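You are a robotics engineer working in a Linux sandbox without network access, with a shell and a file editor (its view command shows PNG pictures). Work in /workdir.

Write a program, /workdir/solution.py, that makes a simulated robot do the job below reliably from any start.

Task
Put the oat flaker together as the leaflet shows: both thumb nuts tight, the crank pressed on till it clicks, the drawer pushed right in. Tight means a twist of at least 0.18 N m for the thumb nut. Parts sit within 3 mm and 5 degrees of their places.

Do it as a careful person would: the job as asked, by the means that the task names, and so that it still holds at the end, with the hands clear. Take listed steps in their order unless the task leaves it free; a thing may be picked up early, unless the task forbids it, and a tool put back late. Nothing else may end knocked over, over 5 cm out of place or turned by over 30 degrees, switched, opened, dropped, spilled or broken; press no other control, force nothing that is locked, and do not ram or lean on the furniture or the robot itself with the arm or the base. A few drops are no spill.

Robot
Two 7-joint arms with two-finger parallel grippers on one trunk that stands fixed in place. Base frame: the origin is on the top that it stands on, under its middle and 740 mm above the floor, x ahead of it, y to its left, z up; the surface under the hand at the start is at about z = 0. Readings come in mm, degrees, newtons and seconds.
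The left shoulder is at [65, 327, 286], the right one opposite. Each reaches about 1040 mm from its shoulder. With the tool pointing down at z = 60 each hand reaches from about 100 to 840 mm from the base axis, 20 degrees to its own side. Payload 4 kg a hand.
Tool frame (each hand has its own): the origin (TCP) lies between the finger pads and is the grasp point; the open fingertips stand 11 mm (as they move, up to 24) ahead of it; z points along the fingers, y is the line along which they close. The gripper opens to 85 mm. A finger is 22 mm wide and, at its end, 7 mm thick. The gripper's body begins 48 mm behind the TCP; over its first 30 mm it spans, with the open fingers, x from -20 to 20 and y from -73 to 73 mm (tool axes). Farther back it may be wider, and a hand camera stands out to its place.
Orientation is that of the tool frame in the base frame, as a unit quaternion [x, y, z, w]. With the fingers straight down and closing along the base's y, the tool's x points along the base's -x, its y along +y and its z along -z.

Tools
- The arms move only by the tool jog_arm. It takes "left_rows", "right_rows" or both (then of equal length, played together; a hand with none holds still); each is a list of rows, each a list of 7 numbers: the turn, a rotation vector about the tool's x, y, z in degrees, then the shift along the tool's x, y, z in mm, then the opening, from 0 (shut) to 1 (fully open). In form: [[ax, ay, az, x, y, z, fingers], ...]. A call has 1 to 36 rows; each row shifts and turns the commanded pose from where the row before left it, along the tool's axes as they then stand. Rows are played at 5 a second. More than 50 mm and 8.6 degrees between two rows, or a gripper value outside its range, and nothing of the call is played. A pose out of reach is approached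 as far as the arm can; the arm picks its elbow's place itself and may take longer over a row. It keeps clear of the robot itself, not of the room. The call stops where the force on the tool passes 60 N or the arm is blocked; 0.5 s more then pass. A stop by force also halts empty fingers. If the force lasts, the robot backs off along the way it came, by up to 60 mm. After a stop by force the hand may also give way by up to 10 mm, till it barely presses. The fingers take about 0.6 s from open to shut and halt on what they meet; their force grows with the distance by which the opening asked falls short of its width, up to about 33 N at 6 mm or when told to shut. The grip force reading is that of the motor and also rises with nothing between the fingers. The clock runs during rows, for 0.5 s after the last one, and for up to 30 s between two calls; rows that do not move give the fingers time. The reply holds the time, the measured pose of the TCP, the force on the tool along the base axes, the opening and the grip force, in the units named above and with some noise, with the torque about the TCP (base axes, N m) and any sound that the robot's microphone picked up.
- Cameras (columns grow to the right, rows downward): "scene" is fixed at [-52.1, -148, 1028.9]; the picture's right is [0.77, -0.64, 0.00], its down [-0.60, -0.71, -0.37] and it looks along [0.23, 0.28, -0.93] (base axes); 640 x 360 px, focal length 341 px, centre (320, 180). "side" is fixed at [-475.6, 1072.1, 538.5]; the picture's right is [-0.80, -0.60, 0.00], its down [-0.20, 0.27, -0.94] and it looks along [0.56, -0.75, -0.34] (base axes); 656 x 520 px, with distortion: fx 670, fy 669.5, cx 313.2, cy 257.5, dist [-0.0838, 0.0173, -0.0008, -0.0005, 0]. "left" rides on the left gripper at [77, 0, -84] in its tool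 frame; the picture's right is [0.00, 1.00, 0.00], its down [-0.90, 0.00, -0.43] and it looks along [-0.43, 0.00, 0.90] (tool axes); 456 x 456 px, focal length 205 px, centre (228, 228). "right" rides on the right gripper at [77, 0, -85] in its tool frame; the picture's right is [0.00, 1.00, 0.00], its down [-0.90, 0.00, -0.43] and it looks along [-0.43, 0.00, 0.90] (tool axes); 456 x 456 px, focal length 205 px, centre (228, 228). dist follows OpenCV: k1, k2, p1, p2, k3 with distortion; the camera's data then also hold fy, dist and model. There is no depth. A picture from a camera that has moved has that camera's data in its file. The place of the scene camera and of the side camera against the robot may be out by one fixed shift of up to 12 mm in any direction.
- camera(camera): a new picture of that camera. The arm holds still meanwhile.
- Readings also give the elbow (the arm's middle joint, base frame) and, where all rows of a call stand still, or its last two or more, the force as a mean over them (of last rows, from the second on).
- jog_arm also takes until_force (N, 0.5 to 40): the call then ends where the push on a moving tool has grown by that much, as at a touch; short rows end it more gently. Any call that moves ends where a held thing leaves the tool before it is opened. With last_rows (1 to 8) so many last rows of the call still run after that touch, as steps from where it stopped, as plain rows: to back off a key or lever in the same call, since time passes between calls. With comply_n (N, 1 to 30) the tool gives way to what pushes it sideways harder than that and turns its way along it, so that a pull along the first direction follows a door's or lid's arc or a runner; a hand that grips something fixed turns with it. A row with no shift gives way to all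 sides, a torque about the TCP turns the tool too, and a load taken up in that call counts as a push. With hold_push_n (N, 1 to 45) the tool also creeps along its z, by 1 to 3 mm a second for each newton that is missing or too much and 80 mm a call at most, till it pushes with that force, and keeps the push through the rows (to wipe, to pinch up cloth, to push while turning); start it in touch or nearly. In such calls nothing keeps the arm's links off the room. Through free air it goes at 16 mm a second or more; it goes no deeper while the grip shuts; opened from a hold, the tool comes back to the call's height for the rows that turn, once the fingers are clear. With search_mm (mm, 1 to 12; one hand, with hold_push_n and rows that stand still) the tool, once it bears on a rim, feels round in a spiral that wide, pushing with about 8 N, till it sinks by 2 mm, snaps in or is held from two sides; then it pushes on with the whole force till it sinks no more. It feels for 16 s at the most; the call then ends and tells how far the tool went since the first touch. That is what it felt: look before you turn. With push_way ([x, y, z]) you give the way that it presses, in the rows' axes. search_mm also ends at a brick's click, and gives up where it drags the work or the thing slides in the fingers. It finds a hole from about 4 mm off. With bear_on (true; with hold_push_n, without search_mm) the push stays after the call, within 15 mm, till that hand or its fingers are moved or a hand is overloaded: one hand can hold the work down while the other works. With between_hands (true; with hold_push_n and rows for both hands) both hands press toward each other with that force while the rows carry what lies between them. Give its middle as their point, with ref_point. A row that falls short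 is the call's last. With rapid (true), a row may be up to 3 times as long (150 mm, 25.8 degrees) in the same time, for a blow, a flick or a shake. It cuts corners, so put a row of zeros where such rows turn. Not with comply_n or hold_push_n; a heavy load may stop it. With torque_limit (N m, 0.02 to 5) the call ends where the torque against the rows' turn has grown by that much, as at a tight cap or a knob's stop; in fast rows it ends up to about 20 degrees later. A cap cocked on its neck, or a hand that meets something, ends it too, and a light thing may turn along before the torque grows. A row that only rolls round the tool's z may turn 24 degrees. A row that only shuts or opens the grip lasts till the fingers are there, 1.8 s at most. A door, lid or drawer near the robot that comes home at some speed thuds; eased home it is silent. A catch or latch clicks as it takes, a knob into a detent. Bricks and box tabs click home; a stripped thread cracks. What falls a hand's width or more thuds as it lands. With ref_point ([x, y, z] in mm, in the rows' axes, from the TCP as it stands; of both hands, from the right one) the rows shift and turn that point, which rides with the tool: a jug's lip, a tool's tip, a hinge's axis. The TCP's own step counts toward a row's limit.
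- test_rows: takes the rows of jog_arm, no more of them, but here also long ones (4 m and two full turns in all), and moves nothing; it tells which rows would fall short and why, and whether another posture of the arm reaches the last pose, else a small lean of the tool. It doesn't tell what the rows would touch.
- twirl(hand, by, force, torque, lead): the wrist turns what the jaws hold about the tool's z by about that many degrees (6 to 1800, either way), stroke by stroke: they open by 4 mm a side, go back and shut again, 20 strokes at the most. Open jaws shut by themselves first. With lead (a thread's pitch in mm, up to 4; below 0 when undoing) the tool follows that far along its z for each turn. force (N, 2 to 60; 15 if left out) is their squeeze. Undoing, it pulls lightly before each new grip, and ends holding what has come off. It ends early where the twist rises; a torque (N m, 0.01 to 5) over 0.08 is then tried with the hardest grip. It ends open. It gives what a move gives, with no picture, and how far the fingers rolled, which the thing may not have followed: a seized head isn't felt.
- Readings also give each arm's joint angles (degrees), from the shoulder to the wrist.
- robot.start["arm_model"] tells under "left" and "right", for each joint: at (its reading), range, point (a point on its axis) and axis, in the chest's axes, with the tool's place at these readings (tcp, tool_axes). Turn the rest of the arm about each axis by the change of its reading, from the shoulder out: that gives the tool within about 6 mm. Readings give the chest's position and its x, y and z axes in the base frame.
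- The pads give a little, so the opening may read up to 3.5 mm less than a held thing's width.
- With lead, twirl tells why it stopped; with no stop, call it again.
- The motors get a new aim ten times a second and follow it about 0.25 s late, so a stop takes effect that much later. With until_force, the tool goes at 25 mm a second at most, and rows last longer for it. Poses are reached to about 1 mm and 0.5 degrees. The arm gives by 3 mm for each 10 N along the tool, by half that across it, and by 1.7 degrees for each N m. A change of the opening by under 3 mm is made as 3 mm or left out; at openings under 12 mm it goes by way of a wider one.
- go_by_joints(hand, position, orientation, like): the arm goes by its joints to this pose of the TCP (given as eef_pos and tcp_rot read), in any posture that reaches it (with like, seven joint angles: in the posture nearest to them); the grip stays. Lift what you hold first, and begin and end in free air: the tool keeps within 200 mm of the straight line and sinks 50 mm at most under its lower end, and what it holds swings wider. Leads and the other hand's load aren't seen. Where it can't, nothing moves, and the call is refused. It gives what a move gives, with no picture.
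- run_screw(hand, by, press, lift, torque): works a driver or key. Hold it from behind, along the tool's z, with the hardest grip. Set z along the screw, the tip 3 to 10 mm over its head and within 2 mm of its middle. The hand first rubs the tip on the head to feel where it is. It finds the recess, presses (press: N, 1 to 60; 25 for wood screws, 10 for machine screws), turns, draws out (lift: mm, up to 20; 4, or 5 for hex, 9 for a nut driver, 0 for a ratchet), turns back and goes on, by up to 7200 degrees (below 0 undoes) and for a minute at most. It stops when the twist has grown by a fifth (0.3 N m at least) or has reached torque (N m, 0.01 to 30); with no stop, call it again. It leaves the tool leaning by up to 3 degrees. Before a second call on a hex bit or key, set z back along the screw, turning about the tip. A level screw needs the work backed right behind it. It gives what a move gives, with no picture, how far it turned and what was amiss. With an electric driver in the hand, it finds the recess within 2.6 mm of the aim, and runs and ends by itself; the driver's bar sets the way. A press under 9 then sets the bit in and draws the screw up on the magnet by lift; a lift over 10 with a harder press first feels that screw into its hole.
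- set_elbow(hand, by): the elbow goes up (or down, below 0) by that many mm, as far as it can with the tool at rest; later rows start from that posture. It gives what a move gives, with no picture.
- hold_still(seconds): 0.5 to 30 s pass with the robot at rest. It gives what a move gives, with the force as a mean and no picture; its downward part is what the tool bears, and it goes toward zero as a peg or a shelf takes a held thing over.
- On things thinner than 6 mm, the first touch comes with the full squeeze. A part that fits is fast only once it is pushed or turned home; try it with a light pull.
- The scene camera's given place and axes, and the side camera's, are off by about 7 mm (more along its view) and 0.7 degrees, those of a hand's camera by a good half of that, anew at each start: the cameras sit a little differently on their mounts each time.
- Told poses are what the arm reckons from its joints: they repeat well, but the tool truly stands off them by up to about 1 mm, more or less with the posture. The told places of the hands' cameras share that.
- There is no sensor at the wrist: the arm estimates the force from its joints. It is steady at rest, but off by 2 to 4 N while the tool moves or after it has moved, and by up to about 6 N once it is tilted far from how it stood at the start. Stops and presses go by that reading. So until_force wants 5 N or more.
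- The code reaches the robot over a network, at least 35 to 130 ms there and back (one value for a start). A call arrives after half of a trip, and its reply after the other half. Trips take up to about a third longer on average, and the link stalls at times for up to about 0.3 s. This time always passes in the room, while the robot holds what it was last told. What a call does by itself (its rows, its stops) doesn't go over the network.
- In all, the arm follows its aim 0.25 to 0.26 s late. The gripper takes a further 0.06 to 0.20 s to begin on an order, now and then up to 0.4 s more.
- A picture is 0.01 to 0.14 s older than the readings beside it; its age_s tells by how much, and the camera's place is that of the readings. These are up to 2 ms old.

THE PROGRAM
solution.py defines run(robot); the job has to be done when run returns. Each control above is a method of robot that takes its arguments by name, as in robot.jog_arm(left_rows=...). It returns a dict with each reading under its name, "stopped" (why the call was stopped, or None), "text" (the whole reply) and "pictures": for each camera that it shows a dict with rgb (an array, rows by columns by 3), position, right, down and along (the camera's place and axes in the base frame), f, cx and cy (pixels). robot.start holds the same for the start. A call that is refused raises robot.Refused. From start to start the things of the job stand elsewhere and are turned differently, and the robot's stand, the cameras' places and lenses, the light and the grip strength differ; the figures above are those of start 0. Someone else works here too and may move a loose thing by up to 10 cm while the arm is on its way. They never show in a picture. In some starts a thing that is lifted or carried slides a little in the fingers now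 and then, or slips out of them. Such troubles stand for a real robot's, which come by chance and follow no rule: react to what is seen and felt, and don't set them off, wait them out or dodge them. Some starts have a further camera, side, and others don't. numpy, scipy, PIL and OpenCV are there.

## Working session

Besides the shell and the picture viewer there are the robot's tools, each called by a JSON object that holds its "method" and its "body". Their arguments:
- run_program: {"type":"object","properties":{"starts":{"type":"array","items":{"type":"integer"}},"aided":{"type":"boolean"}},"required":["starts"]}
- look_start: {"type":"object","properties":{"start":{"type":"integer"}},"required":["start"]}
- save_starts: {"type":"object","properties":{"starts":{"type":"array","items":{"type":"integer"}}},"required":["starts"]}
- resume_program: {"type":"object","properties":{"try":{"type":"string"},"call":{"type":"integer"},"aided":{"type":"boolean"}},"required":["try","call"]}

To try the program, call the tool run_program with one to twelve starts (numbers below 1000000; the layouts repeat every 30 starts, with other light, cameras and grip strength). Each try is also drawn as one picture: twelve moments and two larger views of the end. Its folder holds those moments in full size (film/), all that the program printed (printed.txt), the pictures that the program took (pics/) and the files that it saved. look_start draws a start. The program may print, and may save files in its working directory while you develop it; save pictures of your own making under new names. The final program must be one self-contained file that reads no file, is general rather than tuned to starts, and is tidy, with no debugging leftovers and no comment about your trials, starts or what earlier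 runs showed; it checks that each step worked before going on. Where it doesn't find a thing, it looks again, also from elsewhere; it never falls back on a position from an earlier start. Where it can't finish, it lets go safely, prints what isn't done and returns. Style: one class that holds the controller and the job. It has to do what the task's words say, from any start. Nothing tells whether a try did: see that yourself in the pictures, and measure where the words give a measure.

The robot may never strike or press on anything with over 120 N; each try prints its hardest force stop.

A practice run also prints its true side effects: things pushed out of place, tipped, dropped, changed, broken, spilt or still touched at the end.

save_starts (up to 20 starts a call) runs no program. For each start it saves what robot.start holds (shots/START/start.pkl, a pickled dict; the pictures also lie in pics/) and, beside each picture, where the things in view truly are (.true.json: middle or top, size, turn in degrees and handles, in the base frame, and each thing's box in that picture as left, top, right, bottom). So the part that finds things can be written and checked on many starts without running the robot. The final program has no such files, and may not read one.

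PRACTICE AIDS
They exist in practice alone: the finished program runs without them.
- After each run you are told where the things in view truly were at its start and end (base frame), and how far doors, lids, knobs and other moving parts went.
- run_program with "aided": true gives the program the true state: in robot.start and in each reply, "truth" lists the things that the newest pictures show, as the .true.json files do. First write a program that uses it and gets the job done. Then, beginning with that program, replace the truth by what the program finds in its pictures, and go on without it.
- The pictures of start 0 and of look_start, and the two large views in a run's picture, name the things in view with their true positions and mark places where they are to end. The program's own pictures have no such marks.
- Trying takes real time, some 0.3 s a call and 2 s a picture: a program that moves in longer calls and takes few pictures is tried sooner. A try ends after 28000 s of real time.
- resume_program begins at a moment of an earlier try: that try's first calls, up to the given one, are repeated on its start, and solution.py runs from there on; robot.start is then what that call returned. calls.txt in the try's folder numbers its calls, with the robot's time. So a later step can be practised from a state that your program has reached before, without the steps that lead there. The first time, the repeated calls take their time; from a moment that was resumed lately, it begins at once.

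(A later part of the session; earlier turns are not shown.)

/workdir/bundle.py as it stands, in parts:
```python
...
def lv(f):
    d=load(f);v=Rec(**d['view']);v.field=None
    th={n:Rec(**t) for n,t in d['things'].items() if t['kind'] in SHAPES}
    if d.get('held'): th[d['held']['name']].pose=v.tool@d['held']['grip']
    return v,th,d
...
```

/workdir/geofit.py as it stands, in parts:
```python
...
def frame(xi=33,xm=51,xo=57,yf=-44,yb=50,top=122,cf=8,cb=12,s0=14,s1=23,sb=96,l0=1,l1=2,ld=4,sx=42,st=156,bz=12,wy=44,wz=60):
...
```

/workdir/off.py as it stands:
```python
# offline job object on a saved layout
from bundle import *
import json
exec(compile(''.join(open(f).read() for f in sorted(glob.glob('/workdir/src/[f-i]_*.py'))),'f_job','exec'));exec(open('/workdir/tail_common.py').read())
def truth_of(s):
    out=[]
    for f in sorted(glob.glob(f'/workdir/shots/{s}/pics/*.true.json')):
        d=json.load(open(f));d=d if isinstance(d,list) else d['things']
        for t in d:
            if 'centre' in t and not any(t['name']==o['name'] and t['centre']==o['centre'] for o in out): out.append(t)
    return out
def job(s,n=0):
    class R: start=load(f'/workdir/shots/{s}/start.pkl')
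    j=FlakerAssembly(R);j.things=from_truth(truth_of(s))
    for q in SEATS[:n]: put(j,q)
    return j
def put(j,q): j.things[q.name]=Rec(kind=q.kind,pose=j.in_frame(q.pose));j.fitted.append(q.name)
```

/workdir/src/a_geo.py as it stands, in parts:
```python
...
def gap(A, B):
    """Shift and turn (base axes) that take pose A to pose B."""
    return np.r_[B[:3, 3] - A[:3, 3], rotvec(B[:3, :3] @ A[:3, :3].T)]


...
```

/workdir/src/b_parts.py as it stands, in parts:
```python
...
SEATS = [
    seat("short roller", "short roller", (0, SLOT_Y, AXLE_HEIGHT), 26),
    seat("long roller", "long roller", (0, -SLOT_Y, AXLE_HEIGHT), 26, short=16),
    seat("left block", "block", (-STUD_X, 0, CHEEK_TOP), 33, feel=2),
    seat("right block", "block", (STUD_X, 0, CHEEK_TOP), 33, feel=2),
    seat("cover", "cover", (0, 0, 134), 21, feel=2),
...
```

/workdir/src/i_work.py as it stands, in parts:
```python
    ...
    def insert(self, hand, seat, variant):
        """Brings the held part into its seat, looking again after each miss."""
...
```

{"method": "run_program", "body": {"starts": [210,211,212,213,214,215,216,217,218,219]}}

```text
start 210: the program ran to its end; ended at 1190 s after 453 calls; force stops 0; side effects: none; picture: runs/040_start210/film.png
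truly, at the start (base frame, mm): oat flaker frame middle [305.0, 166.0, 78.0], turned -93.0 degrees; short roller middle [282.0, 444.0, 28.0], turned 7.0 degrees; long roller middle [224.0, 422.0, 28.0], turned 7.0 degrees; bearing block middle [170.0, 311.0, 23.0], turned -108.0 degrees; bearing block middle [243.0, 20.0, 15.0], turned -47.0 degrees; roller cover middle [163.0, 418.0, 21.0], turned -83.0 degrees; oat hopper middle [409.0, -3.0, 39.0], turned -139.0 degrees; oat drawer middle [194.0, -264.0, 31.0], turned 173.0 degrees; thumb nut middle [202.0, -154.0, 17.0], turned -97.0 degrees; thumb nut middle [261.0, -161.0, 17.0], turned -97.0 degrees; flaker crank middle [294.0, -279.0, 19.0], turned -102.0 degrees; oat flaker leaflet middle [523.0, 330.0, 133.0], turned -82.0 degrees; hopper board middle [253.0, -236.0, 9.0], turned -97.0 degrees; roller board middle [228.0, 391.0, 16.0], turned -83.0 degrees
truly, at the end (base frame, mm): oat flaker frame middle [305.0, 166.0, 78.0], turned -93.0 degrees; short roller middle [343.0, 165.0, 100.0], turned -3.0 degrees; long roller middle [306.0, 153.0, 100.0], turned 177.0 degrees; bearing block middle [324.0, 123.0, 119.0], turned -93.0 degrees; bearing block middle [327.0, 207.0, 119.0], turned -93.0 degrees; roller cover middle [325.0, 166.0, 137.0], turned -92.0 degrees; oat hopper middle [325.0, 165.0, 171.0], turned -139.0 degrees; oat drawer middle [313.0, 166.0, 37.0], turned -93.0 degrees; thumb nut middle [323.0, 123.0, 148.0], turned -29.0 degrees; thumb nut middle [327.0, 207.0, 148.0], turned -26.0 degrees; flaker crank middle [300.0, 72.0, 70.0], turned -3.0 degrees; arepa press lid middle [492.0, 935.0, 330.0], turned to 110.0 degrees (shut 0.0, open 110.0); arepa press middle [322.0, 931.0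, 180.0], turned -89.0 degrees; roller board middle [228.0, 391.0, 16.0], turned -83.0 degrees
truly, parts that move: arepa press lid turns from 0 (shut) to 110 (open) degrees: 110 at the start, 110 to 110 on the way, 110 at the end
The oat flaker is assembled.

start 211: the program ran to its end; ended at 1283 s after 491 calls; force stops 0; side effects: none; picture: runs/040_start211/film.png
truly, at the start (base frame, mm): oat flaker frame middle [263.0, 30.0, 78.0], turned -101.0 degrees; short roller middle [291.0, 328.0, 28.0], turned -6.0 degrees; long roller middle [230.0, 320.0, 28.0], turned -6.0 degrees; bearing block middle [173.0, 217.0, 23.0], turned -96.0 degrees; bearing block middle [378.0, 171.0, 15.0], turned -149.0 degrees; roller cover middle [169.0, 331.0, 21.0], turned -96.0 degrees; oat hopper middle [217.0, -121.0, 39.0], turned -94.0 degrees; oat drawer middle [169.0, -414.0, 31.0], turned 175.0 degrees; thumb nut middle [174.0, -304.0, 17.0], turned -95.0 degrees; thumb nut middle [234.0, -310.0, 17.0], turned -95.0 degrees; flaker crank middle [270.0, -426.0, 19.0], turned -100.0 degrees; oat flaker leaflet middle [526.0, 158.0, 133.0], turned -92.0 degrees; hopper board middle [227.0, -384.0, 9.0], turned -95.0 degrees
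truly, at the end (base frame, mm): oat flaker frame middle [264.0, 30.0, 78.0], turned -101.0 degrees; short roller middle [302.0, 23.0, 100.0], turned -11.0 degrees; long roller middle [263.0, 17.0, 100.0], turned 169.0 degrees; bearing block middle [291.0, 68.0, 119.0], turned -100.0 degrees; bearing block middle [276.0, -15.0, 119.0], turned -100.0 degrees; roller cover middle [283.0, 27.0, 137.0], turned 79.0 degrees; oat hopper middle [282.0, 27.0, 171.0], turned -101.0 degrees; oat drawer middle [271.0, 28.0, 37.0], turned -100.0 degrees; thumb nut middle [276.0, -15.0, 148.0], turned -124.0 degrees; thumb nut middle [291.0, 68.0, 148.0], turned -128.0 degrees; flaker crank middle [246.0, -62.0, 70.0], turned -11.0 degrees; arepa press lid middle [514.0, 816.0, 330.0], turned to 110.0 degrees (shut 0.0, open 110.0); arepa press middle [344.0, 819.0, 180.0], turned -91.0 degrees; dish cloth middle [103.0, 794.0, 162.0], its own corners [[27.0, 865.0, 161.0], [28.0, 861.0, 163.0], [179.0, 859.0, 162.0], [178.0, 860.0, 161.0]], 52% lying open; hopper board middle [227.0, -384.0, 9.0], turned -95.0 degrees
truly, parts that move: arepa press lid turns from 0 (shut) to 110 (open) degrees: 110 at the start, 110 to 110 on the way, 110 at the end
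The oat flaker is assembled.

start 212: the program ran to its end; ended at 1634 s after 688 calls; force stops 0; side effects: none; picture: runs/040_start212/film.png
truly, at the start (base frame, mm): oat flaker frame middle [320.0, 114.0, 78.0], turned -102.0 degrees; short roller middle [348.0, 404.0, 28.0], turned 3.0 degrees; long roller middle [288.0, 387.0, 28.0], turned 3.0 degrees; bearing block middle [247.0, 277.0, 23.0], turned -87.0 degrees; bearing block middle [400.0, 304.0, 19.0], turned -110.0 degrees; roller cover middle [227.0, 389.0, 21.0], turned -87.0 degrees; oat hopper middle [416.0, -75.0, 39.0], turned 46.0 degrees; oat drawer middle [244.0, -340.0, 31.0], turned -174.0 degrees; thumb nut middle [227.0, -231.0, 17.0], turned -84.0 degrees; thumb nut middle [287.0, -225.0, 17.0], turned -84.0 degrees; flaker crank middle [345.0, -332.0, 19.0], turned -89.0 degrees; oat flaker leaflet middle [556.0, 245.0, 133.0], turned -89.0 degrees; hopper board middle [295.0, -299.0, 9.0], turned -84.0 degrees; roller board middle [290.0, 357.0, 16.0], turned -87.0 degrees
truly, at the end (base frame, mm): oat flaker frame middle [320.0, 114.0, 78.0], turned -102.0 degrees; short roller middle [358.0, 106.0, 100.0], turned -12.0 degrees; long roller middle [319.0, 101.0, 100.0], turned 168.0 degrees; bearing block middle [349.0, 151.0, 119.0], turned -103.0 degrees; bearing block middle [331.0, 68.0, 119.0], turned -102.0 degrees; roller cover middle [340.0, 110.0, 137.0], turned -102.0 degrees; oat hopper middle [340.0, 110.0, 171.0], turned 68.0 degrees; oat drawer middle [327.0, 112.0, 37.0], turned -102.0 degrees; thumb nut middle [349.0, 151.0, 148.0], turned -165.0 degrees; thumb nut middle [330.0, 69.0, 148.0], turned 97.0 degrees; flaker crank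 middle [300.0, 23.0, 70.0], turned -12.0 degrees; arepa press middle [366.0, 900.0, 180.0], turned -88.0 degrees
truly, parts that move: arepa press lid turns from 0 (shut) to 110 (open) degrees: 110 at the start, 110 to 110 on the way, 110 at the end
Setback with the left nut: the left nut slipped out of the fingers
Setback with the left nut: the left nut slipped out of the fingers
Setback with the left nut: the left nut is not where it was
Setback with the left nut: the left nut slipped out of the fingers
Setback with the left nut: the left nut is not where it was
Setback with the hopper: the hopper is not where it was
The oat flaker is assembled.

start 213: the program ran to its end; ended at 1192 s after 476 calls; force stops 0; side effects: none; picture: runs/040_start213/film.png
truly, at the start (base frame, mm): oat flaker frame middle [300.0, 95.0, 78.0], turned -78.0 degrees; short roller middle [339.0, 383.0, 28.0], turned 0.0 degrees; long roller middle [279.0, 368.0, 28.0], turned 0.0 degrees; bearing block middle [233.0, 259.0, 23.0], turned -90.0 degrees; bearing block middle [454.0, 150.0, 15.0], turned -173.0 degrees; roller cover middle [218.0, 372.0, 21.0], turned -90.0 degrees; oat hopper middle [407.0, -40.0, 39.0], turned 121.0 degrees; oat drawer middle [269.0, -362.0, 31.0], turned -177.0 degrees; thumb nut middle [258.0, -253.0, 17.0], turned -87.0 degrees; thumb nut middle [318.0, -250.0, 17.0], turned -87.0 degrees; flaker crank middle [370.0, -360.0, 19.0], turned -92.0 degrees; oat flaker leaflet middle [587.0, 282.0, 133.0], turned -89.0 degrees; hopper board middle [322.0, -325.0, 9.0], turned -87.0 degrees; roller board middle [280.0, 338.0, 16.0], turned -90.0 degrees
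truly, at the end (base frame, mm): oat flaker frame middle [300.0, 96.0, 78.0], turned -78.0 degrees; short roller middle [337.0, 104.0, 100.0], turned 12.0 degrees; long roller middle [304.0, 83.0, 100.0], turned -168.0 degrees; bearing block middle [311.0, 141.0, 119.0], turned -78.0 degrees; bearing block middle [329.0, 59.0, 119.0], turned 102.0 degrees; roller cover middle [320.0, 100.0, 137.0], turned -78.0 degrees; oat hopper middle [320.0, 100.0, 171.0], turned 131.0 degrees; oat drawer middle [307.0, 99.0, 37.0], turned -78.0 degrees; thumb nut middle [328.0, 59.0, 148.0], turned -1.0 degrees; thumb nut middle [311.0, 141.0, 148.0], turned 2.0 degrees; flaker crank middle [320.0, 4.0, 70.0], turned 12.0 degrees; arepa press middle [361.0, 874.0, 180.0], turned -87.0 degrees
The oat flaker is assembled.

start 214: the program ran to its end; ended at 1219 s after 489 calls; force stops 0; side effects: none; picture: runs/040_start214/film.png
truly, at the start (base frame, mm): oat flaker frame middle [307.0, 77.0, 78.0], turned -96.0 degrees; short roller middle [387.0, 359.0, 28.0], turned -3.0 degrees; long roller middle [326.0, 348.0, 28.0], turned -3.0 degrees; bearing block middle [244.0, 277.0, 23.0], turned 90.0 degrees; bearing block middle [462.0, 375.0, 15.0], turned 9.0 degrees; roller cover middle [265.0, 356.0, 21.0], turned -93.0 degrees; oat hopper middle [520.0, -60.0, 39.0], turned -65.0 degrees; oat drawer middle [211.0, -362.0, 31.0], turned 177.0 degrees; thumb nut middle [213.0, -252.0, 17.0], turned -93.0 degrees; thumb nut middle [273.0, -255.0, 17.0], turned -93.0 degrees; flaker crank middle [312.0, -371.0, 19.0], turned -99.0 degrees; oat flaker leaflet middle [602.0, 211.0, 133.0], turned -94.0 degrees; roller board middle [325.0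, 318.0, 16.0], turned -93.0 degrees; hopper board middle [268.0, -330.0, 9.0], turned -93.0 degrees
truly, at the end (base frame, mm): oat flaker frame middle [308.0, 80.0, 78.0], turned -96.0 degrees; short roller middle [347.0, 76.0, 100.0], turned -6.0 degrees; long roller middle [309.0, 67.0, 100.0], turned 174.0 degrees; bearing block middle [325.0, 37.0, 119.0], turned 84.0 degrees; bearing block middle [332.0, 120.0, 119.0], turned -96.0 degrees; roller cover middle [329.0, 78.0, 137.0], turned -96.0 degrees; oat hopper middle [328.0, 78.0, 171.0], turned -41.0 degrees; oat drawer middle [316.0, 80.0, 37.0], turned -96.0 degrees; thumb nut middle [333.0, 120.0, 148.0], turned 6.0 degrees; thumb nut middle [324.0, 36.0, 148.0], turned -119.0 degrees; flaker crank middle [301.0, -13.0, 70.0], turned -6.0 degrees
The oat flaker is assembled.

start 215: the program ran to its end; ended at 1327 s after 558 calls; force stops 0; side effects: none; picture: runs/040_start215/film.png
truly, at the start (base frame, mm): oat flaker frame middle [332.0, 60.0, 78.0], turned -106.0 degrees; short roller middle [371.0, 365.0, 28.0], turned -6.0 degrees; long roller middle [310.0, 357.0, 28.0], turned -6.0 degrees; bearing block middle [253.0, 253.0, 23.0], turned -96.0 degrees; bearing block middle [456.0, 407.0, 15.0], turned -153.0 degrees; roller cover middle [250.0, 367.0, 21.0], turned -96.0 degrees; oat hopper middle [247.0, -483.0, 39.0], turned 13.0 degrees; oat drawer middle [244.0, -369.0, 31.0], turned 180.0 degrees; thumb nut middle [239.0, -259.0, 17.0], turned -90.0 degrees; thumb nut middle [299.0, -259.0, 17.0], turned -90.0 degrees; flaker crank middle [345.0, -372.0, 19.0], turned -96.0 degrees; hopper board middle [299.0, -334.0, 9.0], turned -90.0 degrees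; oat flaker leaflet middle [601.0, 260.0, 133.0], turned -88.0 degrees; roller board middle [308.0, 326.0, 16.0], turned -96.0 degrees
truly, at the end (base frame, mm): oat flaker frame middle [333.0, 61.0, 78.0], turned -105.0 degrees; short roller middle [371.0, 52.0, 100.0], turned -15.0 degrees; long roller middle [332.0, 48.0, 100.0], turned 165.0 degrees; bearing block middle [364.0, 97.0, 119.0], turned -105.0 degrees; bearing block middle [342.0, 16.0, 119.0], turned 75.0 degrees; roller cover middle [352.0, 56.0, 137.0], turned -105.0 degrees; oat hopper middle [352.0, 55.0, 171.0], turned 28.0 degrees; oat drawer middle [341.0, 61.0, 37.0], turned -106.0 degrees; thumb nut middle [342.0, 15.0, 148.0], turned -123.0 degrees; thumb nut middle [364.0, 96.0, 148.0], turned -65.0 degrees; flaker crank middle [310.0, -29.0, 70.0], turned -15.0 degrees
Setback with the left nut: the left nut slipped out of the fingers
Setback with the left nut: the left nut slipped out of the fingers
Setback with the crank: the crank is not where it was
The oat flaker is assembled.

start 216: the program ran to its end; ended at 1118 s after 449 calls; force stops 0; side effects: none; picture: runs/040_start216/film.png
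truly, at the start (base frame, mm): oat flaker frame middle [306.0, 124.0, 78.0], turned -101.0 degrees; short roller middle [362.0, 400.0, 28.0], turned 5.0 degrees; long roller middle [304.0, 380.0, 28.0], turned 5.0 degrees; bearing block middle [228.0, 268.0, 23.0], turned 72.0 degrees; bearing block middle [429.0, 503.0, 15.0], turned -68.0 degrees; roller cover middle [242.0, 379.0, 21.0], turned -85.0 degrees; oat hopper middle [551.0, -2.0, 39.0], turned -68.0 degrees; oat drawer middle [295.0, -339.0, 31.0], turned 176.0 degrees; thumb nut middle [297.0, -229.0, 17.0], turned -94.0 degrees; thumb nut middle [356.0, -232.0, 17.0], turned -94.0 degrees; flaker crank middle [395.0, -348.0, 19.0], turned -99.0 degrees; oat flaker leaflet middle [604.0, 283.0, 133.0], turned -86.0 degrees; roller board middle [307.0, 350.0, 16.0], turned -85.0 degrees; hopper board middle [352.0, -307.0, 9.0], turned -94.0 degrees
truly, at the end (base frame, mm): oat flaker frame middle [306.0, 125.0, 78.0], turned -101.0 degrees; short roller middle [344.0, 118.0, 100.0], turned -11.0 degrees; long roller middle [305.0, 112.0, 100.0], turned 169.0 degrees; bearing block middle [334.0, 162.0, 119.0], turned 79.0 degrees; bearing block middle [318.0, 79.0, 119.0], turned -102.0 degrees; roller cover middle [327.0, 121.0, 137.0], turned -101.0 degrees; oat hopper middle [326.0, 121.0, 171.0], turned -20.0 degrees; oat drawer middle [313.0, 122.0, 37.0], turned -102.0 degrees; thumb nut middle [317.0, 79.0, 148.0], turned -27.0 degrees; thumb nut middle [334.0, 162.0, 148.0], turned -64.0 degrees; flaker crank middle [288.0, 33.0, 70.0], turned -11.0 degrees
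The oat flaker is assembled.

start 217: the program ran to its end; ended at 1277 s after 532 calls; force stops 0; side effects: none; picture: runs/040_start217/film.png
truly, at the start (base frame, mm): oat flaker frame middle [316.0, 51.0, 78.0], turned -87.0 degrees; short roller middle [347.0, 337.0, 28.0], turned 6.0 degrees; long roller middle [289.0, 317.0, 28.0], turned 6.0 degrees; bearing block middle [240.0, 197.0, 23.0], turned 89.0 degrees; bearing block middle [383.0, 232.0, 23.0], turned -72.0 degrees; roller cover middle [227.0, 314.0, 21.0], turned -84.0 degrees; oat hopper middle [427.0, -70.0, 39.0], turned 94.0 degrees; oat drawer middle [291.0, -403.0, 31.0], turned -174.0 degrees; thumb nut middle [274.0, -294.0, 17.0], turned -84.0 degrees; thumb nut middle [334.0, -288.0, 17.0], turned -84.0 degrees; flaker crank middle [392.0, -395.0, 19.0], turned -89.0 degrees; oat flaker leaflet middle [584.0, 204.0, 133.0], turned -85.0 degrees; roller board middle [293.0, 286.0, 16.0], turned -84.0 degrees; hopper board middle [342.0, -362.0, 9.0], turned -84.0 degrees
truly, at the end (base frame, mm): oat flaker frame middle [317.0, 52.0, 78.0], turned -86.0 degrees; short roller middle [355.0, 54.0, 100.0], turned 4.0 degrees; long roller middle [319.0, 39.0, 100.0], turned -176.0 degrees; bearing block middle [339.0, 11.0, 119.0], turned 94.0 degrees; bearing block middle [334.0, 95.0, 119.0], turned -86.0 degrees; roller cover middle [338.0, 54.0, 137.0], turned -86.0 degrees; oat hopper middle [337.0, 54.0, 171.0], turned 97.0 degrees; oat drawer middle [324.0, 54.0, 37.0], turned -86.0 degrees; thumb nut middle [340.0, 11.0, 148.0], turned -8.0 degrees; thumb nut middle [334.0, 95.0, 148.0], turned -100.0 degrees; flaker crank middle [323.0, -41.0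, 70.0], turned 4.0 degrees; arepa press middle [315.0, 837.0, 180.0], turned -84.0 degrees; arepa press lid middle [484.0, 855.0, 330.0], turned to 110.0 degrees (shut 0.0, open 110.0); dish cloth middle [79.0, 783.0, 162.0], its own corners [[-5.0, 844.0, 161.0], [-4.0, 840.0, 163.0], [146.0, 856.0, 162.0], [145.0, 857.0, 161.0]], 52% lying open
truly, parts that move: arepa press lid turns from 0 (shut) to 110 (open) degrees: 110 at the start, 110 to 110 on the way, 110 at the end
Setback with the crank: the crank slipped out of the fingers
Setback with the crank: the crank slipped out of the fingers
Setback with the drawer: the drawer slipped out of the fingers
The oat flaker is assembled.

start 218: the program ran to its end; ended at 1181 s after 482 calls; force stops 0; side effects: none; picture: runs/040_start218/film.png
truly, at the start (base frame, mm): oat flaker frame middle [326.0, 68.0, 78.0], turned -81.0 degrees; short roller middle [363.0, 379.0, 28.0], turned -1.0 degrees; long roller middle [303.0, 367.0, 28.0], turned -1.0 degrees; bearing block middle [254.0, 259.0, 23.0], turned -91.0 degrees; bearing block middle [234.0, -52.0, 15.0], turned 104.0 degrees; roller cover middle [242.0, 372.0, 21.0], turned -91.0 degrees; oat hopper middle [444.0, -456.0, 39.0], turned -165.0 degrees; oat drawer middle [248.0, -305.0, 31.0], turned 169.0 degrees; thumb nut middle [264.0, -196.0, 17.0], turned -101.0 degrees; thumb nut middle [323.0, -207.0, 17.0], turned -101.0 degrees; flaker crank middle [347.0, -327.0, 19.0], turned -106.0 degrees; hopper board middle [309.0, -281.0, 9.0], turned -101.0 degrees; oat flaker leaflet middle [546.0, 217.0, 133.0], turned -90.0 degrees; roller board middle [303.0, 336.0, 16.0], turned -91.0 degrees
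truly, at the end (base frame, mm): oat flaker frame middle [326.0, 71.0, 78.0], turned -81.0 degrees; short roller middle [364.0, 76.0, 100.0], turned 9.0 degrees; long roller middle [330.0, 55.0, 100.0], turned -171.0 degrees; bearing block middle [339.0, 115.0, 119.0], turned -81.0 degrees; bearing block middle [352.0, 33.0, 119.0], turned 99.0 degrees; roller cover middle [346.0, 73.0, 137.0], turned -81.0 degrees; oat hopper middle [346.0, 73.0, 171.0], turned -164.0 degrees; oat drawer middle [333.0, 73.0, 37.0], turned -81.0 degrees; thumb nut middle [339.0, 115.0, 148.0], turned -37.0 degrees; thumb nut middle [352.0, 32.0, 148.0], turned -136.0 degrees; flaker crank middle [342.0, -25.0, 70.0], turned 9.0 degrees; dish cloth middle [148.0, 839.0, 162.0], its own corners [[70.0, 908.0, 161.0], [70.0, 904.0, 163.0], [222.0, 906.0, 162.0], [221.0, 907.0, 161.0]], 52% lying open; arepa press middle [388.0, 872.0, 180.0], turned -89.0 degrees
Setback with the left block: the left block slipped out of the fingers
Setback with the hopper: the hopper is not where it was
The oat flaker is assembled.

start 219: the program ran to its end; ended at 1136 s after 467 calls; force stops 0; side effects: none; picture: runs/040_start219/film.png
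truly, at the start (base frame, mm): oat flaker frame middle [305.0, 98.0, 78.0], turned -102.0 degrees; short roller middle [362.0, 394.0, 28.0], turned -4.0 degrees; long roller middle [301.0, 383.0, 28.0], turned -3.0 degrees; bearing block middle [248.0, 277.0, 23.0], turned -94.0 degrees; bearing block middle [438.0, 195.0, 15.0], turned -176.0 degrees; roller cover middle [240.0, 391.0, 21.0], turned -94.0 degrees; oat hopper middle [437.0, -125.0, 39.0], turned -6.0 degrees; oat drawer middle [228.0, -337.0, 31.0], turned 179.0 degrees; thumb nut middle [224.0, -227.0, 17.0], turned -91.0 degrees; thumb nut middle [284.0, -228.0, 17.0], turned -91.0 degrees; flaker crank middle [329.0, -341.0, 19.0], turned -96.0 degrees; oat flaker leaflet middle [586.0, 210.0, 133.0], turned -93.0 degrees; roller board middle [300.0, 352.0, 16.0], turned -94.0 degrees; hopper board middle [283.0, -303.0, 9.0], turned -91.0 degrees
truly, at the end (base frame, mm): oat flaker frame middle [305.0, 98.0, 78.0], turned -102.0 degrees; short roller middle [343.0, 92.0, 100.0], turned -11.0 degrees; long roller middle [304.0, 86.0, 100.0], turned 168.0 degrees; bearing block middle [317.0, 54.0, 119.0], turned -102.0 degrees; bearing block middle [333.0, 136.0, 119.0], turned -102.0 degrees; roller cover middle [325.0, 95.0, 137.0], turned -102.0 degrees; oat hopper middle [325.0, 95.0, 171.0], turned 42.0 degrees; oat drawer middle [312.0, 96.0, 37.0], turned -102.0 degrees; thumb nut middle [333.0, 136.0, 148.0], turned 3.0 degrees; thumb nut middle [316.0, 53.0, 148.0], turned -28.0 degrees; flaker crank middle [287.0, 7.0, 70.0], turned -12.0 degrees
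The oat flaker is assembled.
```

```bash
cd /workdir; ls runs/040_start212; cat > chk.py <<'E'
import numpy as np,sys
# per line: start frame(x y yaw) short(x y) long(x y) blockA blockB cover hopper drawer nutA nutB crank
names='short long block block cover hopper drawer nut nut crank'.split()
nom=dict(short=(0,18.5),long=(14,-18.5),block=(42,0),cover=(0,0),hopper=(0,0),drawer=(0,-12.5),nut=(42,0),crank=(94.5,-18.5))
for l in sys.stdin:
    v=list(map(float,l.split()));a=np.radians(v[3]);R=np.array([[np.cos(a),-np.sin(a)],[np.sin(a),np.cos(a)]])
    P=(np.reshape(v[4:],(-1,2))-v[1:3])@R+(0,-20);out=[]
    for n,p in zip(names,P):
        if n in('block','nut'): p[0]=abs(p[0])
        d=p-nom[n];out.append(f'{n} {d[0]:+.1f},{d[1]:+.1f}')
    print(int(v[0]),' | '.join(out))
E
python chk.py <<'E'
210 305 166 -93 343 165 306 153 324 123 327 207 325 166 325 165 313 166 323 123 327 207 300 72
211 264 30 -101 302 23 263 17 291 68 276 -15 283 27 282 27 271 28 276 -15 291 68 246 -62
212 320 114 -102 358 106 319 101 349 151 331 68 340 110 340 110 327 112 349 151 330 69 300 23
213 300 96 -78 337 104 304 83 311 141 329 59 320 100 320 100 307 99 328 59 311 141 320 4
214 308 80 -96 347 76 309 67 325 37 332 120 329 78 328 78 316 80 333 120 324 36 301 -13
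215 333 61 -105 371 52 332 48 364 97 342 16 352 56 352 55 341 61 342 15 364 96 310 -29
216 306 125 -101 344 118 305 112 334 162 318 79 327 121 326 121 313 122 317 79 334 162 288 33
217 317 52 -86 355 54 319 39 339 11 334 95 338 54 337 54 324 54 340 11 334 95 323 -41
218 326 71 -81 364 76 330 55 339 115 352 33 346 73 346 73 333 73 339 115 352 32 342 -25
219 305 98 -102 343 92 304 86 317 54 333 136 325 95 325 95 312 96 333 136 316 53 287 7
E
```

```text
calls.txt
film
film.png
pics
printed.txt
solution.py
210 short -1.0,-0.5 | long -1.1,+0.2 | block -0.1,+1.2 | block +0.1,-0.2 | cover -1.0,-0.0 | hopper -0.0,+0.0 | drawer -0.4,+0.5 | nut -0.0,+0.2 | nut +0.1,-0.2 | crank -0.4,-1.6
211 short -0.4,+0.1 | long -1.0,-0.0 | block +0.5,-0.7 | block -0.1,+0.4 | cover -0.7,-0.8 | hopper -0.5,-1.8 | drawer +0.6,-0.2 | nut -0.1,+0.4 | nut +0.5,-0.7 | crank -0.8,-1.6
212 short -0.1,+0.3 | long -1.1,+0.2 | block +0.2,+0.7 | block +0.7,+0.3 | cover -0.2,+0.4 | hopper -0.2,+0.4 | drawer +0.5,-0.2 | nut +0.2,+0.7 | nut -0.1,-0.9 | crank -1.3,-2.1
213 short -0.1,-0.6 | long -0.5,-0.3 | block -0.3,+0.1 | block +0.2,+0.7 | cover +0.2,+0.4 | hopper +0.2,+0.4 | drawer -1.5,-0.0 | nut +0.0,-0.3 | nut -0.3,+0.1 | crank -0.4,-1.1
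214 short -0.1,+0.7 | long -1.2,+0.9 | block -1.0,+1.4 | block +0.3,-0.3 | cover -0.2,+1.1 | hopper -0.1,+0.1 | drawer -0.8,+0.5 | nut +0.4,+0.7 | nut +0.1,+0.5 | crank -1.3,+1.3
215 short -1.1,+0.5 | long -1.2,+0.9 | block +0.8,+0.6 | block -0.9,+0.3 | cover -0.1,-0.4 | hopper +0.9,-0.1 | drawer -2.1,+0.2 | nut +0.1,+0.6 | nut -0.2,+0.9 | crank -1.6,-0.4
216 short -0.4,+0.1 | long -1.0,-0.0 | block -0.3,+0.4 | block +0.9,+0.6 | cover -0.1,+1.4 | hopper +0.1,+0.4 | drawer +1.6,-0.1 | nut +1.1,-0.4 | nut -0.3,+0.4 | crank -0.8,-1.6
217 short +0.7,-0.5 | long -0.9,-0.4 | block +0.4,-0.9 | block -0.3,-0.0 | cover -0.5,+1.1 | hopper -0.6,+0.1 | drawer -1.5,-0.4 | nut +0.5,+0.1 | nut -0.3,-0.0 | crank -1.3,-2.0
218 short +1.0,-0.2 | long +2.4,-0.1 | block -0.6,-0.3 | block -0.4,-0.3 | cover +1.2,+0.1 | hopper +1.2,+0.1 | drawer -0.9,-0.3 | nut -0.6,-0.3 | nut +0.6,-0.4 | crank +2.8,-0.7
219 short -2.0,-0.1 | long -2.1,+0.0 | block -1.5,+0.9 | block +1.0,-0.5 | cover -1.2,+0.2 | hopper -1.2,+0.2 | drawer +0.5,-0.2 | nut +1.0,-0.5 | nut -0.3,+0.1 | crank -1.7,-0.2
```

View /workdir/runs/040_start212/film.png

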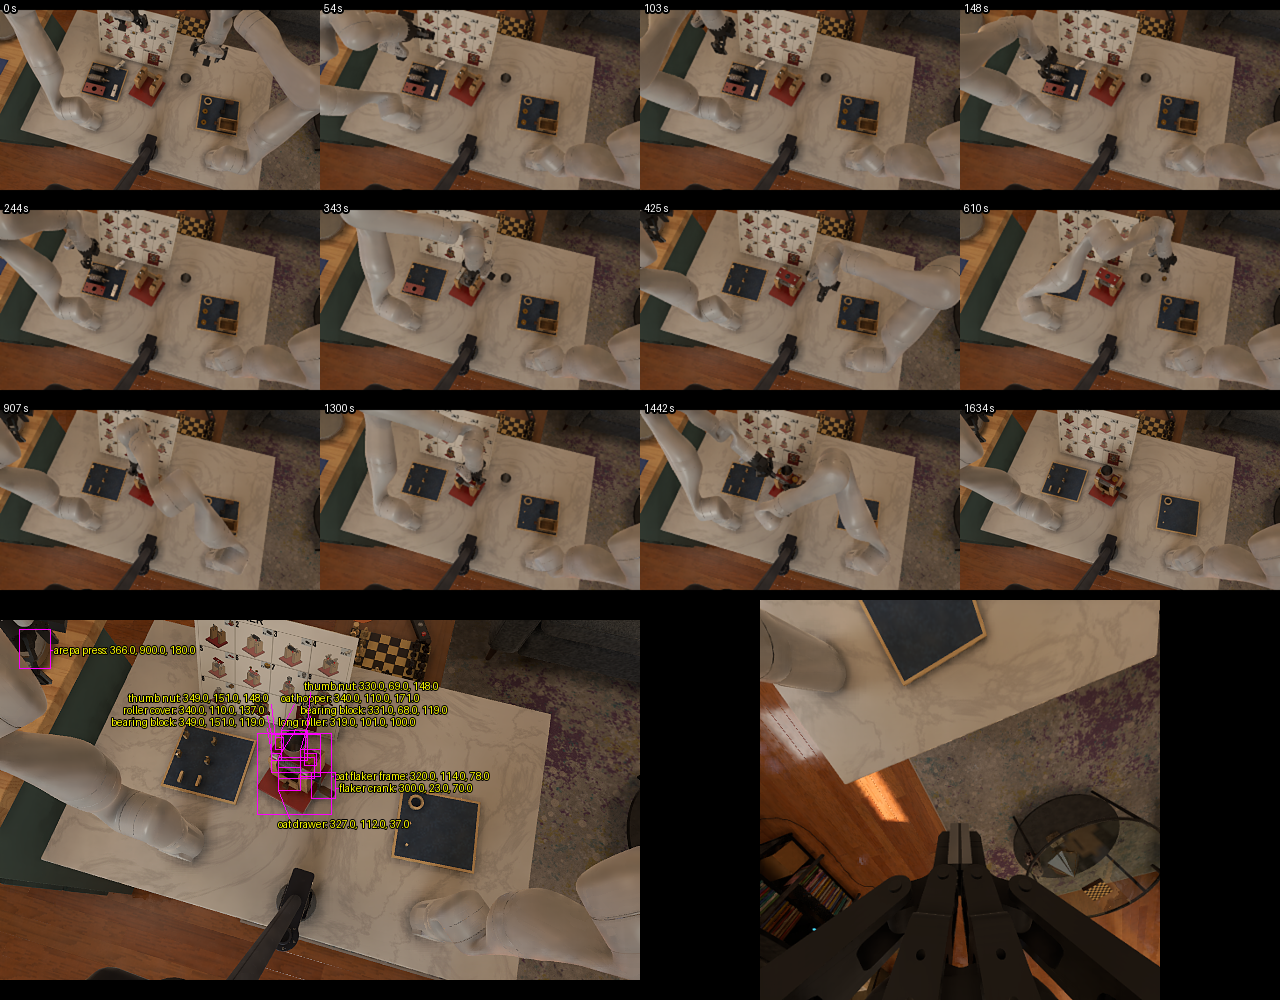

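```bash
cd /workdir && cat > tmp/sw.py <<'E'
import sys;sys.path.insert(0,'/workdir')
from off import *
for run in sorted(glob.glob('runs/03[459]*')):
    f=sorted(glob.glob(run+'/v*.pkl'))[-1];v,th,d=lv(f)
    if 'crank' not in d['fitted']: continue
    T=inv(th['frame'].pose)@th['crank'].pose
    tr=[t for t in d['truth'] if t['name']=='flaker crank']
    print(run[5:],gap(SEATS[8].pose,T).round(1),[(t['tilt'],t.get('size')) for t in tr])
E
python tmp/sw.py; grep -h twirl runs/039_start{89,118}/log.txt | cut -c1-170
```

```text
034_start121 [-1.  -0.1 -0.3 -2.6  0.5 -0.2] [(90, [22.0, 82.0, 66.0])]
034_start74 [-2.  -0.2 -0.9 -3.2  0.2 -0.9] [(90, [22.0, 82.0, 66.0])]
034_start75 [-1.1  0.3 -0.8 -2.4 -0.1 -0.4] [(90, [22.0, 82.0, 66.0])]
034_start93 [-1.4  0.7 -1.3 -1.3  0.5 -1.1] [(90, [22.0, 82.0, 66.0])]
034_start94 [-1.2 -0.1 -0.9 -3.4  0.4  0.6] [(90, [22.0, 82.0, 66.0])]
034_start95 [-1.5  0.  -1.  -2.5  0.1  1.1] [(90, [22.0, 82.0, 66.0])]
034_start96 [-0.9  0.2 -0.5 -2.2  0.2 -0.2] [(90, [22.0, 82.0, 66.0])]
034_start98 [-0.7 -0.1 -0.7 -0.3  0.2 -0.3] [(90, [22.0, 82.0, 66.0])]
034_start99 [-1.2  0.3 -0.3 -3.6  0.5  0.8] [(90, [22.0, 82.0, 66.0])]
035_start147 [-1.   0.  -0.9  0.4  0.4 -0. ] [(90, [22.0, 82.0, 66.0])]
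035_start76 [-0.9 -0.2 -0.6 -0.5  0.2  0. ] [(90, [22.0, 82.0, 66.0])]
035_start77 [-1.2  0.3 -1.8  1.   0.1  0. ] [(90, [22.0, 82.0, 66.0])]
035_start78 [-1.1 -0.3 -0.4 -1.1  0.4 -0.2] [(90, [22.0, 82.0, 66.0])]
035_start79 [-1.1  0.5 -0.8  0.   0.3 -0.7] [(90, [22.0, 82.0, 66.0])]
035_start81 [-0.8 -0.2 -1.3 -3.6  0.1  0.9] [(90, [22.0, 82.0, 66.0])]
035_start85 [-1.1 -0.3 -1.2 -2.   0.3 -0.5] [(90, [22.0, 82.0, 66.0])]
035_start86 [-1.3  0.2 -0.7 -1.6  0.3 -0.7] [(90, [22.0, 82.0, 66.0])]
035_start88 [-1.4 -0.1 -0.9 -3.1  0.2  1.3] [(90, [22.0, 82.0, 66.0])]
039_start100 [-1.4 -0.3 -1.4 -3.5  0.2  1.8] [(90, [22.0, 82.0, 66.0])]
039_start103 [-1.1  0.1 -1.2 -2.9  0.2  0.8] [(90, [22.0, 82.0, 66.0])]
039_start109 [-1.2  0.3 -0.6 -2.   0.2 -0.5] [(90, [22.0, 82.0, 66.0])]
039_start110 [-1.3  0.  -0.9 -4.8  0.3  0.7] [(90, [22.0, 82.0, 66.0])]
039_start112 [-0.8 -0.1 -0.7  0.3  0.3  0.4] [(90, [22.0, 82.0, 66.0])]
039_start113 [-1.1  0.1 -0.1 -0.9  0.3 -1. ] [(90, [22.0, 82.0, 66.0])]
039_start114 [-1.1 -0.1 -0.6 -1.9  0.1 -0.3] [(90, [22.0, 82.0, 66.0])]
039_start118 [-1.2 -0.1 -0.3 -2.7  0.5  0.4] [(90, [22.0, 82.0, 66.0])]
039_start89 [-1.   0.3 -0.9 -2.2  0.3 -1.2] [(90, [22.0, 82.0, 66.0])]
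  twirl None 720.0 [  76.8   42.8   29.1   72.2  -20.9   69.4 -167.1]
  twirl None 1440.0 [  76.    43.4   28.7   71.3  -21.2   70.4 -167.5]
  twirl None 2160.0 [  76.7   43.5   29.1   72.2  -21.1   69.2 -167.6]
  twirl the twist at the wrist rose to the torque asked for 2161.0 [ 54.7  42.9 -13.8  70.4  10.1  68.  -13.6]
  twirl the twist at the wrist rose to the torque asked for 2162.0 [ 54.9  42.8 -13.5  70.3  10.   68.1 -14.7]
  twirl None 720.0 [  82.5   35.6   39.9   90.   -24.9   63.1 -157. ]
  twirl None 1440.0 [  81.2   35.9   38.5   89.5  -24.6   63.6 -157.1]
  twirl None 2160.0 [  81.2   36.1   38.4   89.5  -24.6   63.3 -156.8]
  twirl the twist at the wrist rose to the torque asked for 2171.0 [ 57.7  32.3  -0.3  88.9   0.3  58.7 -23.3]
  twirl the twist at the wrist rose to the torque asked for 2173.0 [ 58.2  32.3   0.4  89.   -0.2  58.6 -26.6]
  twirl None 720.0 [  75.8   36.5   31.3   85.1  -19.7   63.6 -161.1]
  twirl None 1440.0 [  75.8   36.6   31.5   85.5  -20.3   63.2 -161. ]
  twirl None 2160.0 [  75.3   36.7   31.1   85.8  -20.8   62.9 -160.6]
  twirl the twist at the wrist rose to the torque asked for 2162.0 [ 49.   36.  -13.1  83.7   8.6  61.7 -12.3]
  twirl the twist at the wrist rose to the torque asked for 2163.0 [ 49.8  35.7 -11.9  84.1   8.   61.1 -16.4]
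  twirl None 720.0 [  81.6   29.2   41.7  101.3  -22.6   57.9 -151.7]
  twirl None 1440.0 [  80.9   29.    41.3  101.6  -23.    57.6 -151.1]
  twirl None 2160.0 [  80.8   29.8   41.4  101.4  -23.4   57.8 -151.2]
  twirl the twist at the wrist rose to the torque asked for 2162.0 [  82.7   30.5   43.9  101.5  -24.4   58.3 -159.6]
  twirl the twist at the wrist rose to the torque asked for 2193.0 [ 64.2  26.2  15.8 100.8  -8.4  54.3 -27.4]
  twirl the twist at the wrist rose to the torque asked for 2250.0 [ 73.3  27.5  29.2 101.3 -15.9  55.4 -80.3]
  twirl the twist at the wrist rose to the torque asked for 2251.0 [ 73.4  27.5  29.2 101.3 -15.9  55.4 -81.9]
```

```bash
cd /workdir && for s in 212 215 217; do echo $s; grep -n "hold_still" runs/040_start$s/calls.txt | cut -d: -f2 | tr '\n' ';'; echo; done; ls runs/040_start212/pics | grep png | sed -n 58,125p | tr '\n' ' '; cat mont.py; awk '$1>=205 && $1<=420' runs/040_start212/calls.txt | awk '{printf "%s:%s:%s ",$1,$2,substr($4,1,3)}'
```

```text
212
246 410.4 s hold_still;272 456.1 s hold_still;295 504.8 s hold_still;330 611.9 s hold_still;374 733.1 s hold_still;513 1349.6 s hold_still;683 1626.8 s hold_still;684 1628.9 s hold_still;
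215
246 411.4 s hold_still;272 464.8 s hold_still;389 1010.5 s hold_still;552 1313.6 s hold_still;553 1315.6 s hold_still;
217
336 921.3 s hold_still;368 991.6 s hold_still;459 1161.3 s hold_still;528 1266.7 s hold_still;530 1271.7 s hold_still;
245_left.png 252_left.png 254_left.png 262_left.png 267_right.png 269_right.png 282_right.png 285_right.png 289_right.png 292_right.png 295_right.png 297_right.png 310_right.png 313_right.png 316_right.png 320_right.png 327_left.png 329_left.png 343_right.png 346_right.png 349_right.png 358_left.png 360_left.png 374_right.png 377_right.png 380_right.png 383_right.png 387_right.png 389_right.png 396_right.png 413_left.png 415_left.png 425_right.png 428_right.png 431_right.png 434_right.png 437_right.png 439_right.png 447_right.png 449_right.png 456_right.png 459_right.png 475_right.png 479_right.png 481_right.png 488_right.png 496_right.png 498_right.png 505_right.png 507_right.png 509_right.png 511_right.png 519_right.png 526_left.png 529_left.png 532_left.png 535_left.png 538_left.png 553_left.png 561_right.png 563_right.png 568_right.png 571_right.png 574_right.png 577_right.png 581_right.png 583_right.png 590_right.png import sys,cv2,numpy as np
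def mont(files,out,cols=3,scale=1.0,label=True):
    ims=[]
    for f in files:
        im=cv2.imread(f) if isinstance(f,str) else f
        if scale!=1: im=cv2.resize(im,None,fx=scale,fy=scale,interpolation=cv2.INTER_CUBIC if scale>1 else cv2.INTER_AREA)
        if label and isinstance(f,str): cv2.putText(im,f[-32:],(3,12),0,0.4,(0,255,0),1)
        ims.append(im)
    H=max(i.shape[0] for i in ims);W=max(i.shape[1] for i in ims)
    rows=(len(ims)+cols-1)//cols
    M=np.zeros((H*rows,W*cols,3),np.uint8)
    for k,i in enumerate(ims):
        M[(k//cols)*H:(k//cols)*H+i.shape[0],(k%cols)*W:(k%cols)*W+i.shape[1]]=i
    cv2.imwrite(out,M)
if __name__=='__main__':
    mont(sys.argv[4:],sys.argv[1],int(sys.argv[2]),float(sys.argv[3]))
205:345.6:jog 206:346.4:jog 207:350.7:jog 208:352.1:jog 209:353.6:jog 210:355.0:jog 211:355.0:cam 212:355.5:tes 213:362.1:jog 214:362.1:cam 215:364.5:jog 216:364.6:cam 217:365.8:jog 218:367.9:jog 219:369.8:jog 220:371.0:jog 221:371.2:tes 222:375.8:jog 223:375.8:cam 224:377.0:jog 225:377.0:cam 226:377.9:jog 227:378.7:jog 228:382.0:jog 229:383.4:jog 230:384.9:jog 231:386.3:jog 232:386.3:cam 233:387.4:tes 234:392.5:jog 235:392.6:tes 236:397.1:jog 237:397.2:cam 238:399.6:jog 239:399.6:cam 240:400.9:jog 241:403.2:jog 242:404.8:jog 243:405.9:jog 244:406.2:tes 245:408.3:jog 246:410.4:hol 247:413.3:jog 248:413.4:tes 249:417.0:jog 250:418.7:jog 251:418.8:cam 252:418.9:tes 253:421.9:jog 254:421.9:cam 255:422.0:tes 256:424.8:jog 257:424.8:cam 258:425.0:tes 259:427.7:jog 260:427.8:cam 261:437.3:tes 262:441.7:jog 263:441.7:cam 264:444.1:jog 265:444.1:cam 266:445.4:jog 267:447.7:jog 268:449.3:jog 269:450.5:jog 270:450.7:tes 271:454.1:jog 272:456.1:hol 273:459.1:jog 274:459.2:tes 275:462.1:jog 276:463.9:jog 277:463.9:cam 278:464.0:tes 279:466.8:jog 280:466.9:cam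 281:467.0:tes 282:469.7:jog 283:469.8:cam 284:469.9:tes 285:472.9:jog 286:472.9:cam 287:483.8:tes 288:489.7:jog 289:497.4:go_ 290:497.4:tes 291:500.4:jog 292:500.4:cam 293:502.6:jog 294:502.7:cam 295:504.8:hol 296:507.8:jog 297:509.7:jog 298:517.1:go_ 299:517.1:tes 300:517.9:jog 301:518.1:tes 302:524.3:jog 303:526.0:jog 304:531.1:go_ 305:531.2:tes 306:533.6:jog 307:533.6:cam 308:533.7:tes 309:536.5:jog 310:536.5:cam 311:536.8:tes 312:544.1:jog 313:544.2:cam 314:575.9:jog 315:583.1:go_ 316:583.1:tes 317:583.9:jog 318:593.0:go_ 319:593.1:tes 320:596.1:jog 321:596.1:cam 322:598.3:jog 323:598.3:cam 324:599.6:jog 325:601.9:jog 326:603.3:jog 327:604.4:jog 328:604.5:tes 329:609.8:jog 330:611.9:hol 331:614.8:jog 332:615.0:tes 333:622.5:jog 334:622.6:tes 335:627.4:jog 336:627.5:cam 337:627.6:tes 338:630.3:jog 339:630.4:cam 340:630.5:tes 341:633.3:jog 342:633.3:cam 343:633.5:tes 344:636.4:jog 345:636.5:cam 346:666.5:tes 347:667.9:jog 348:668.0:cam 349:670.3:jog 350:670.4:cam 351:671.6:jog 352:674.0:jog 353:675.3:jog 354:676.5:jog 355:676.7:tes 356:684.6:jog 357:684.6:cam 358:686.0:jog 359:688.2:jog 360:689.5:jog 361:691.1:jog 362:696.1:tes 363:702.2:jog 364:716.2:go_ 365:716.2:tes 366:717.8:jog 367:719.6:jog 368:719.8:tes 369:727.6:jog 370:728.7:jog 371:728.8:cam 372:730.9:jog 373:731.0:cam 374:733.1:hol 375:736.1:jog 376:736.3:tes 377:744.0:jog 378:745.2:jog 379:745.3:tes 380:750.8:jog 381:753.1:jog 382:753.2:cam 383:753.3:tes 384:756.0:jog 385:756.1:cam 386:756.2:tes 387:759.0:jog 388:759.0:cam 389:759.1:tes 390:762.1:jog 391:762.1:cam 392:767.2:tes 393:770.3:jog 394:770.4:cam 395:772.7:jog 396:772.8:cam 397:774.0:jog 398:776.4:jog 399:777.9:jog 400:779.1:jog 401:779.3:tes 402:784.5:jog 403:784.5:cam 404:785.7:jog 405:785.8:cam 406:786.8:jog 407:787.5:jog 408:790.1:jog 409:791.7:jog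 410:793.2:jog 411:794.8:jog 412:794.9:cam 413:795.1:tes 414:796.9:jog 415:796.9:cam 416:799.1:jog 417:848.0:twi 418:849.2:jog 419:907.2:twi 420:908.5:jog 
```

```bash
cd /workdir/runs/040_start212/pics && python ../../../mont.py /workdir/tmp/m.png 5 0.7 269_right.png 282_right.png 297_right.png 310_right.png 329_left.png 343_right.png 360_left.png 374_right.png 389_right.png 396_right.png 415_left.png 425_right.png 439_right.png 447_right.png 456_right.png
```

```text
(no output)
```

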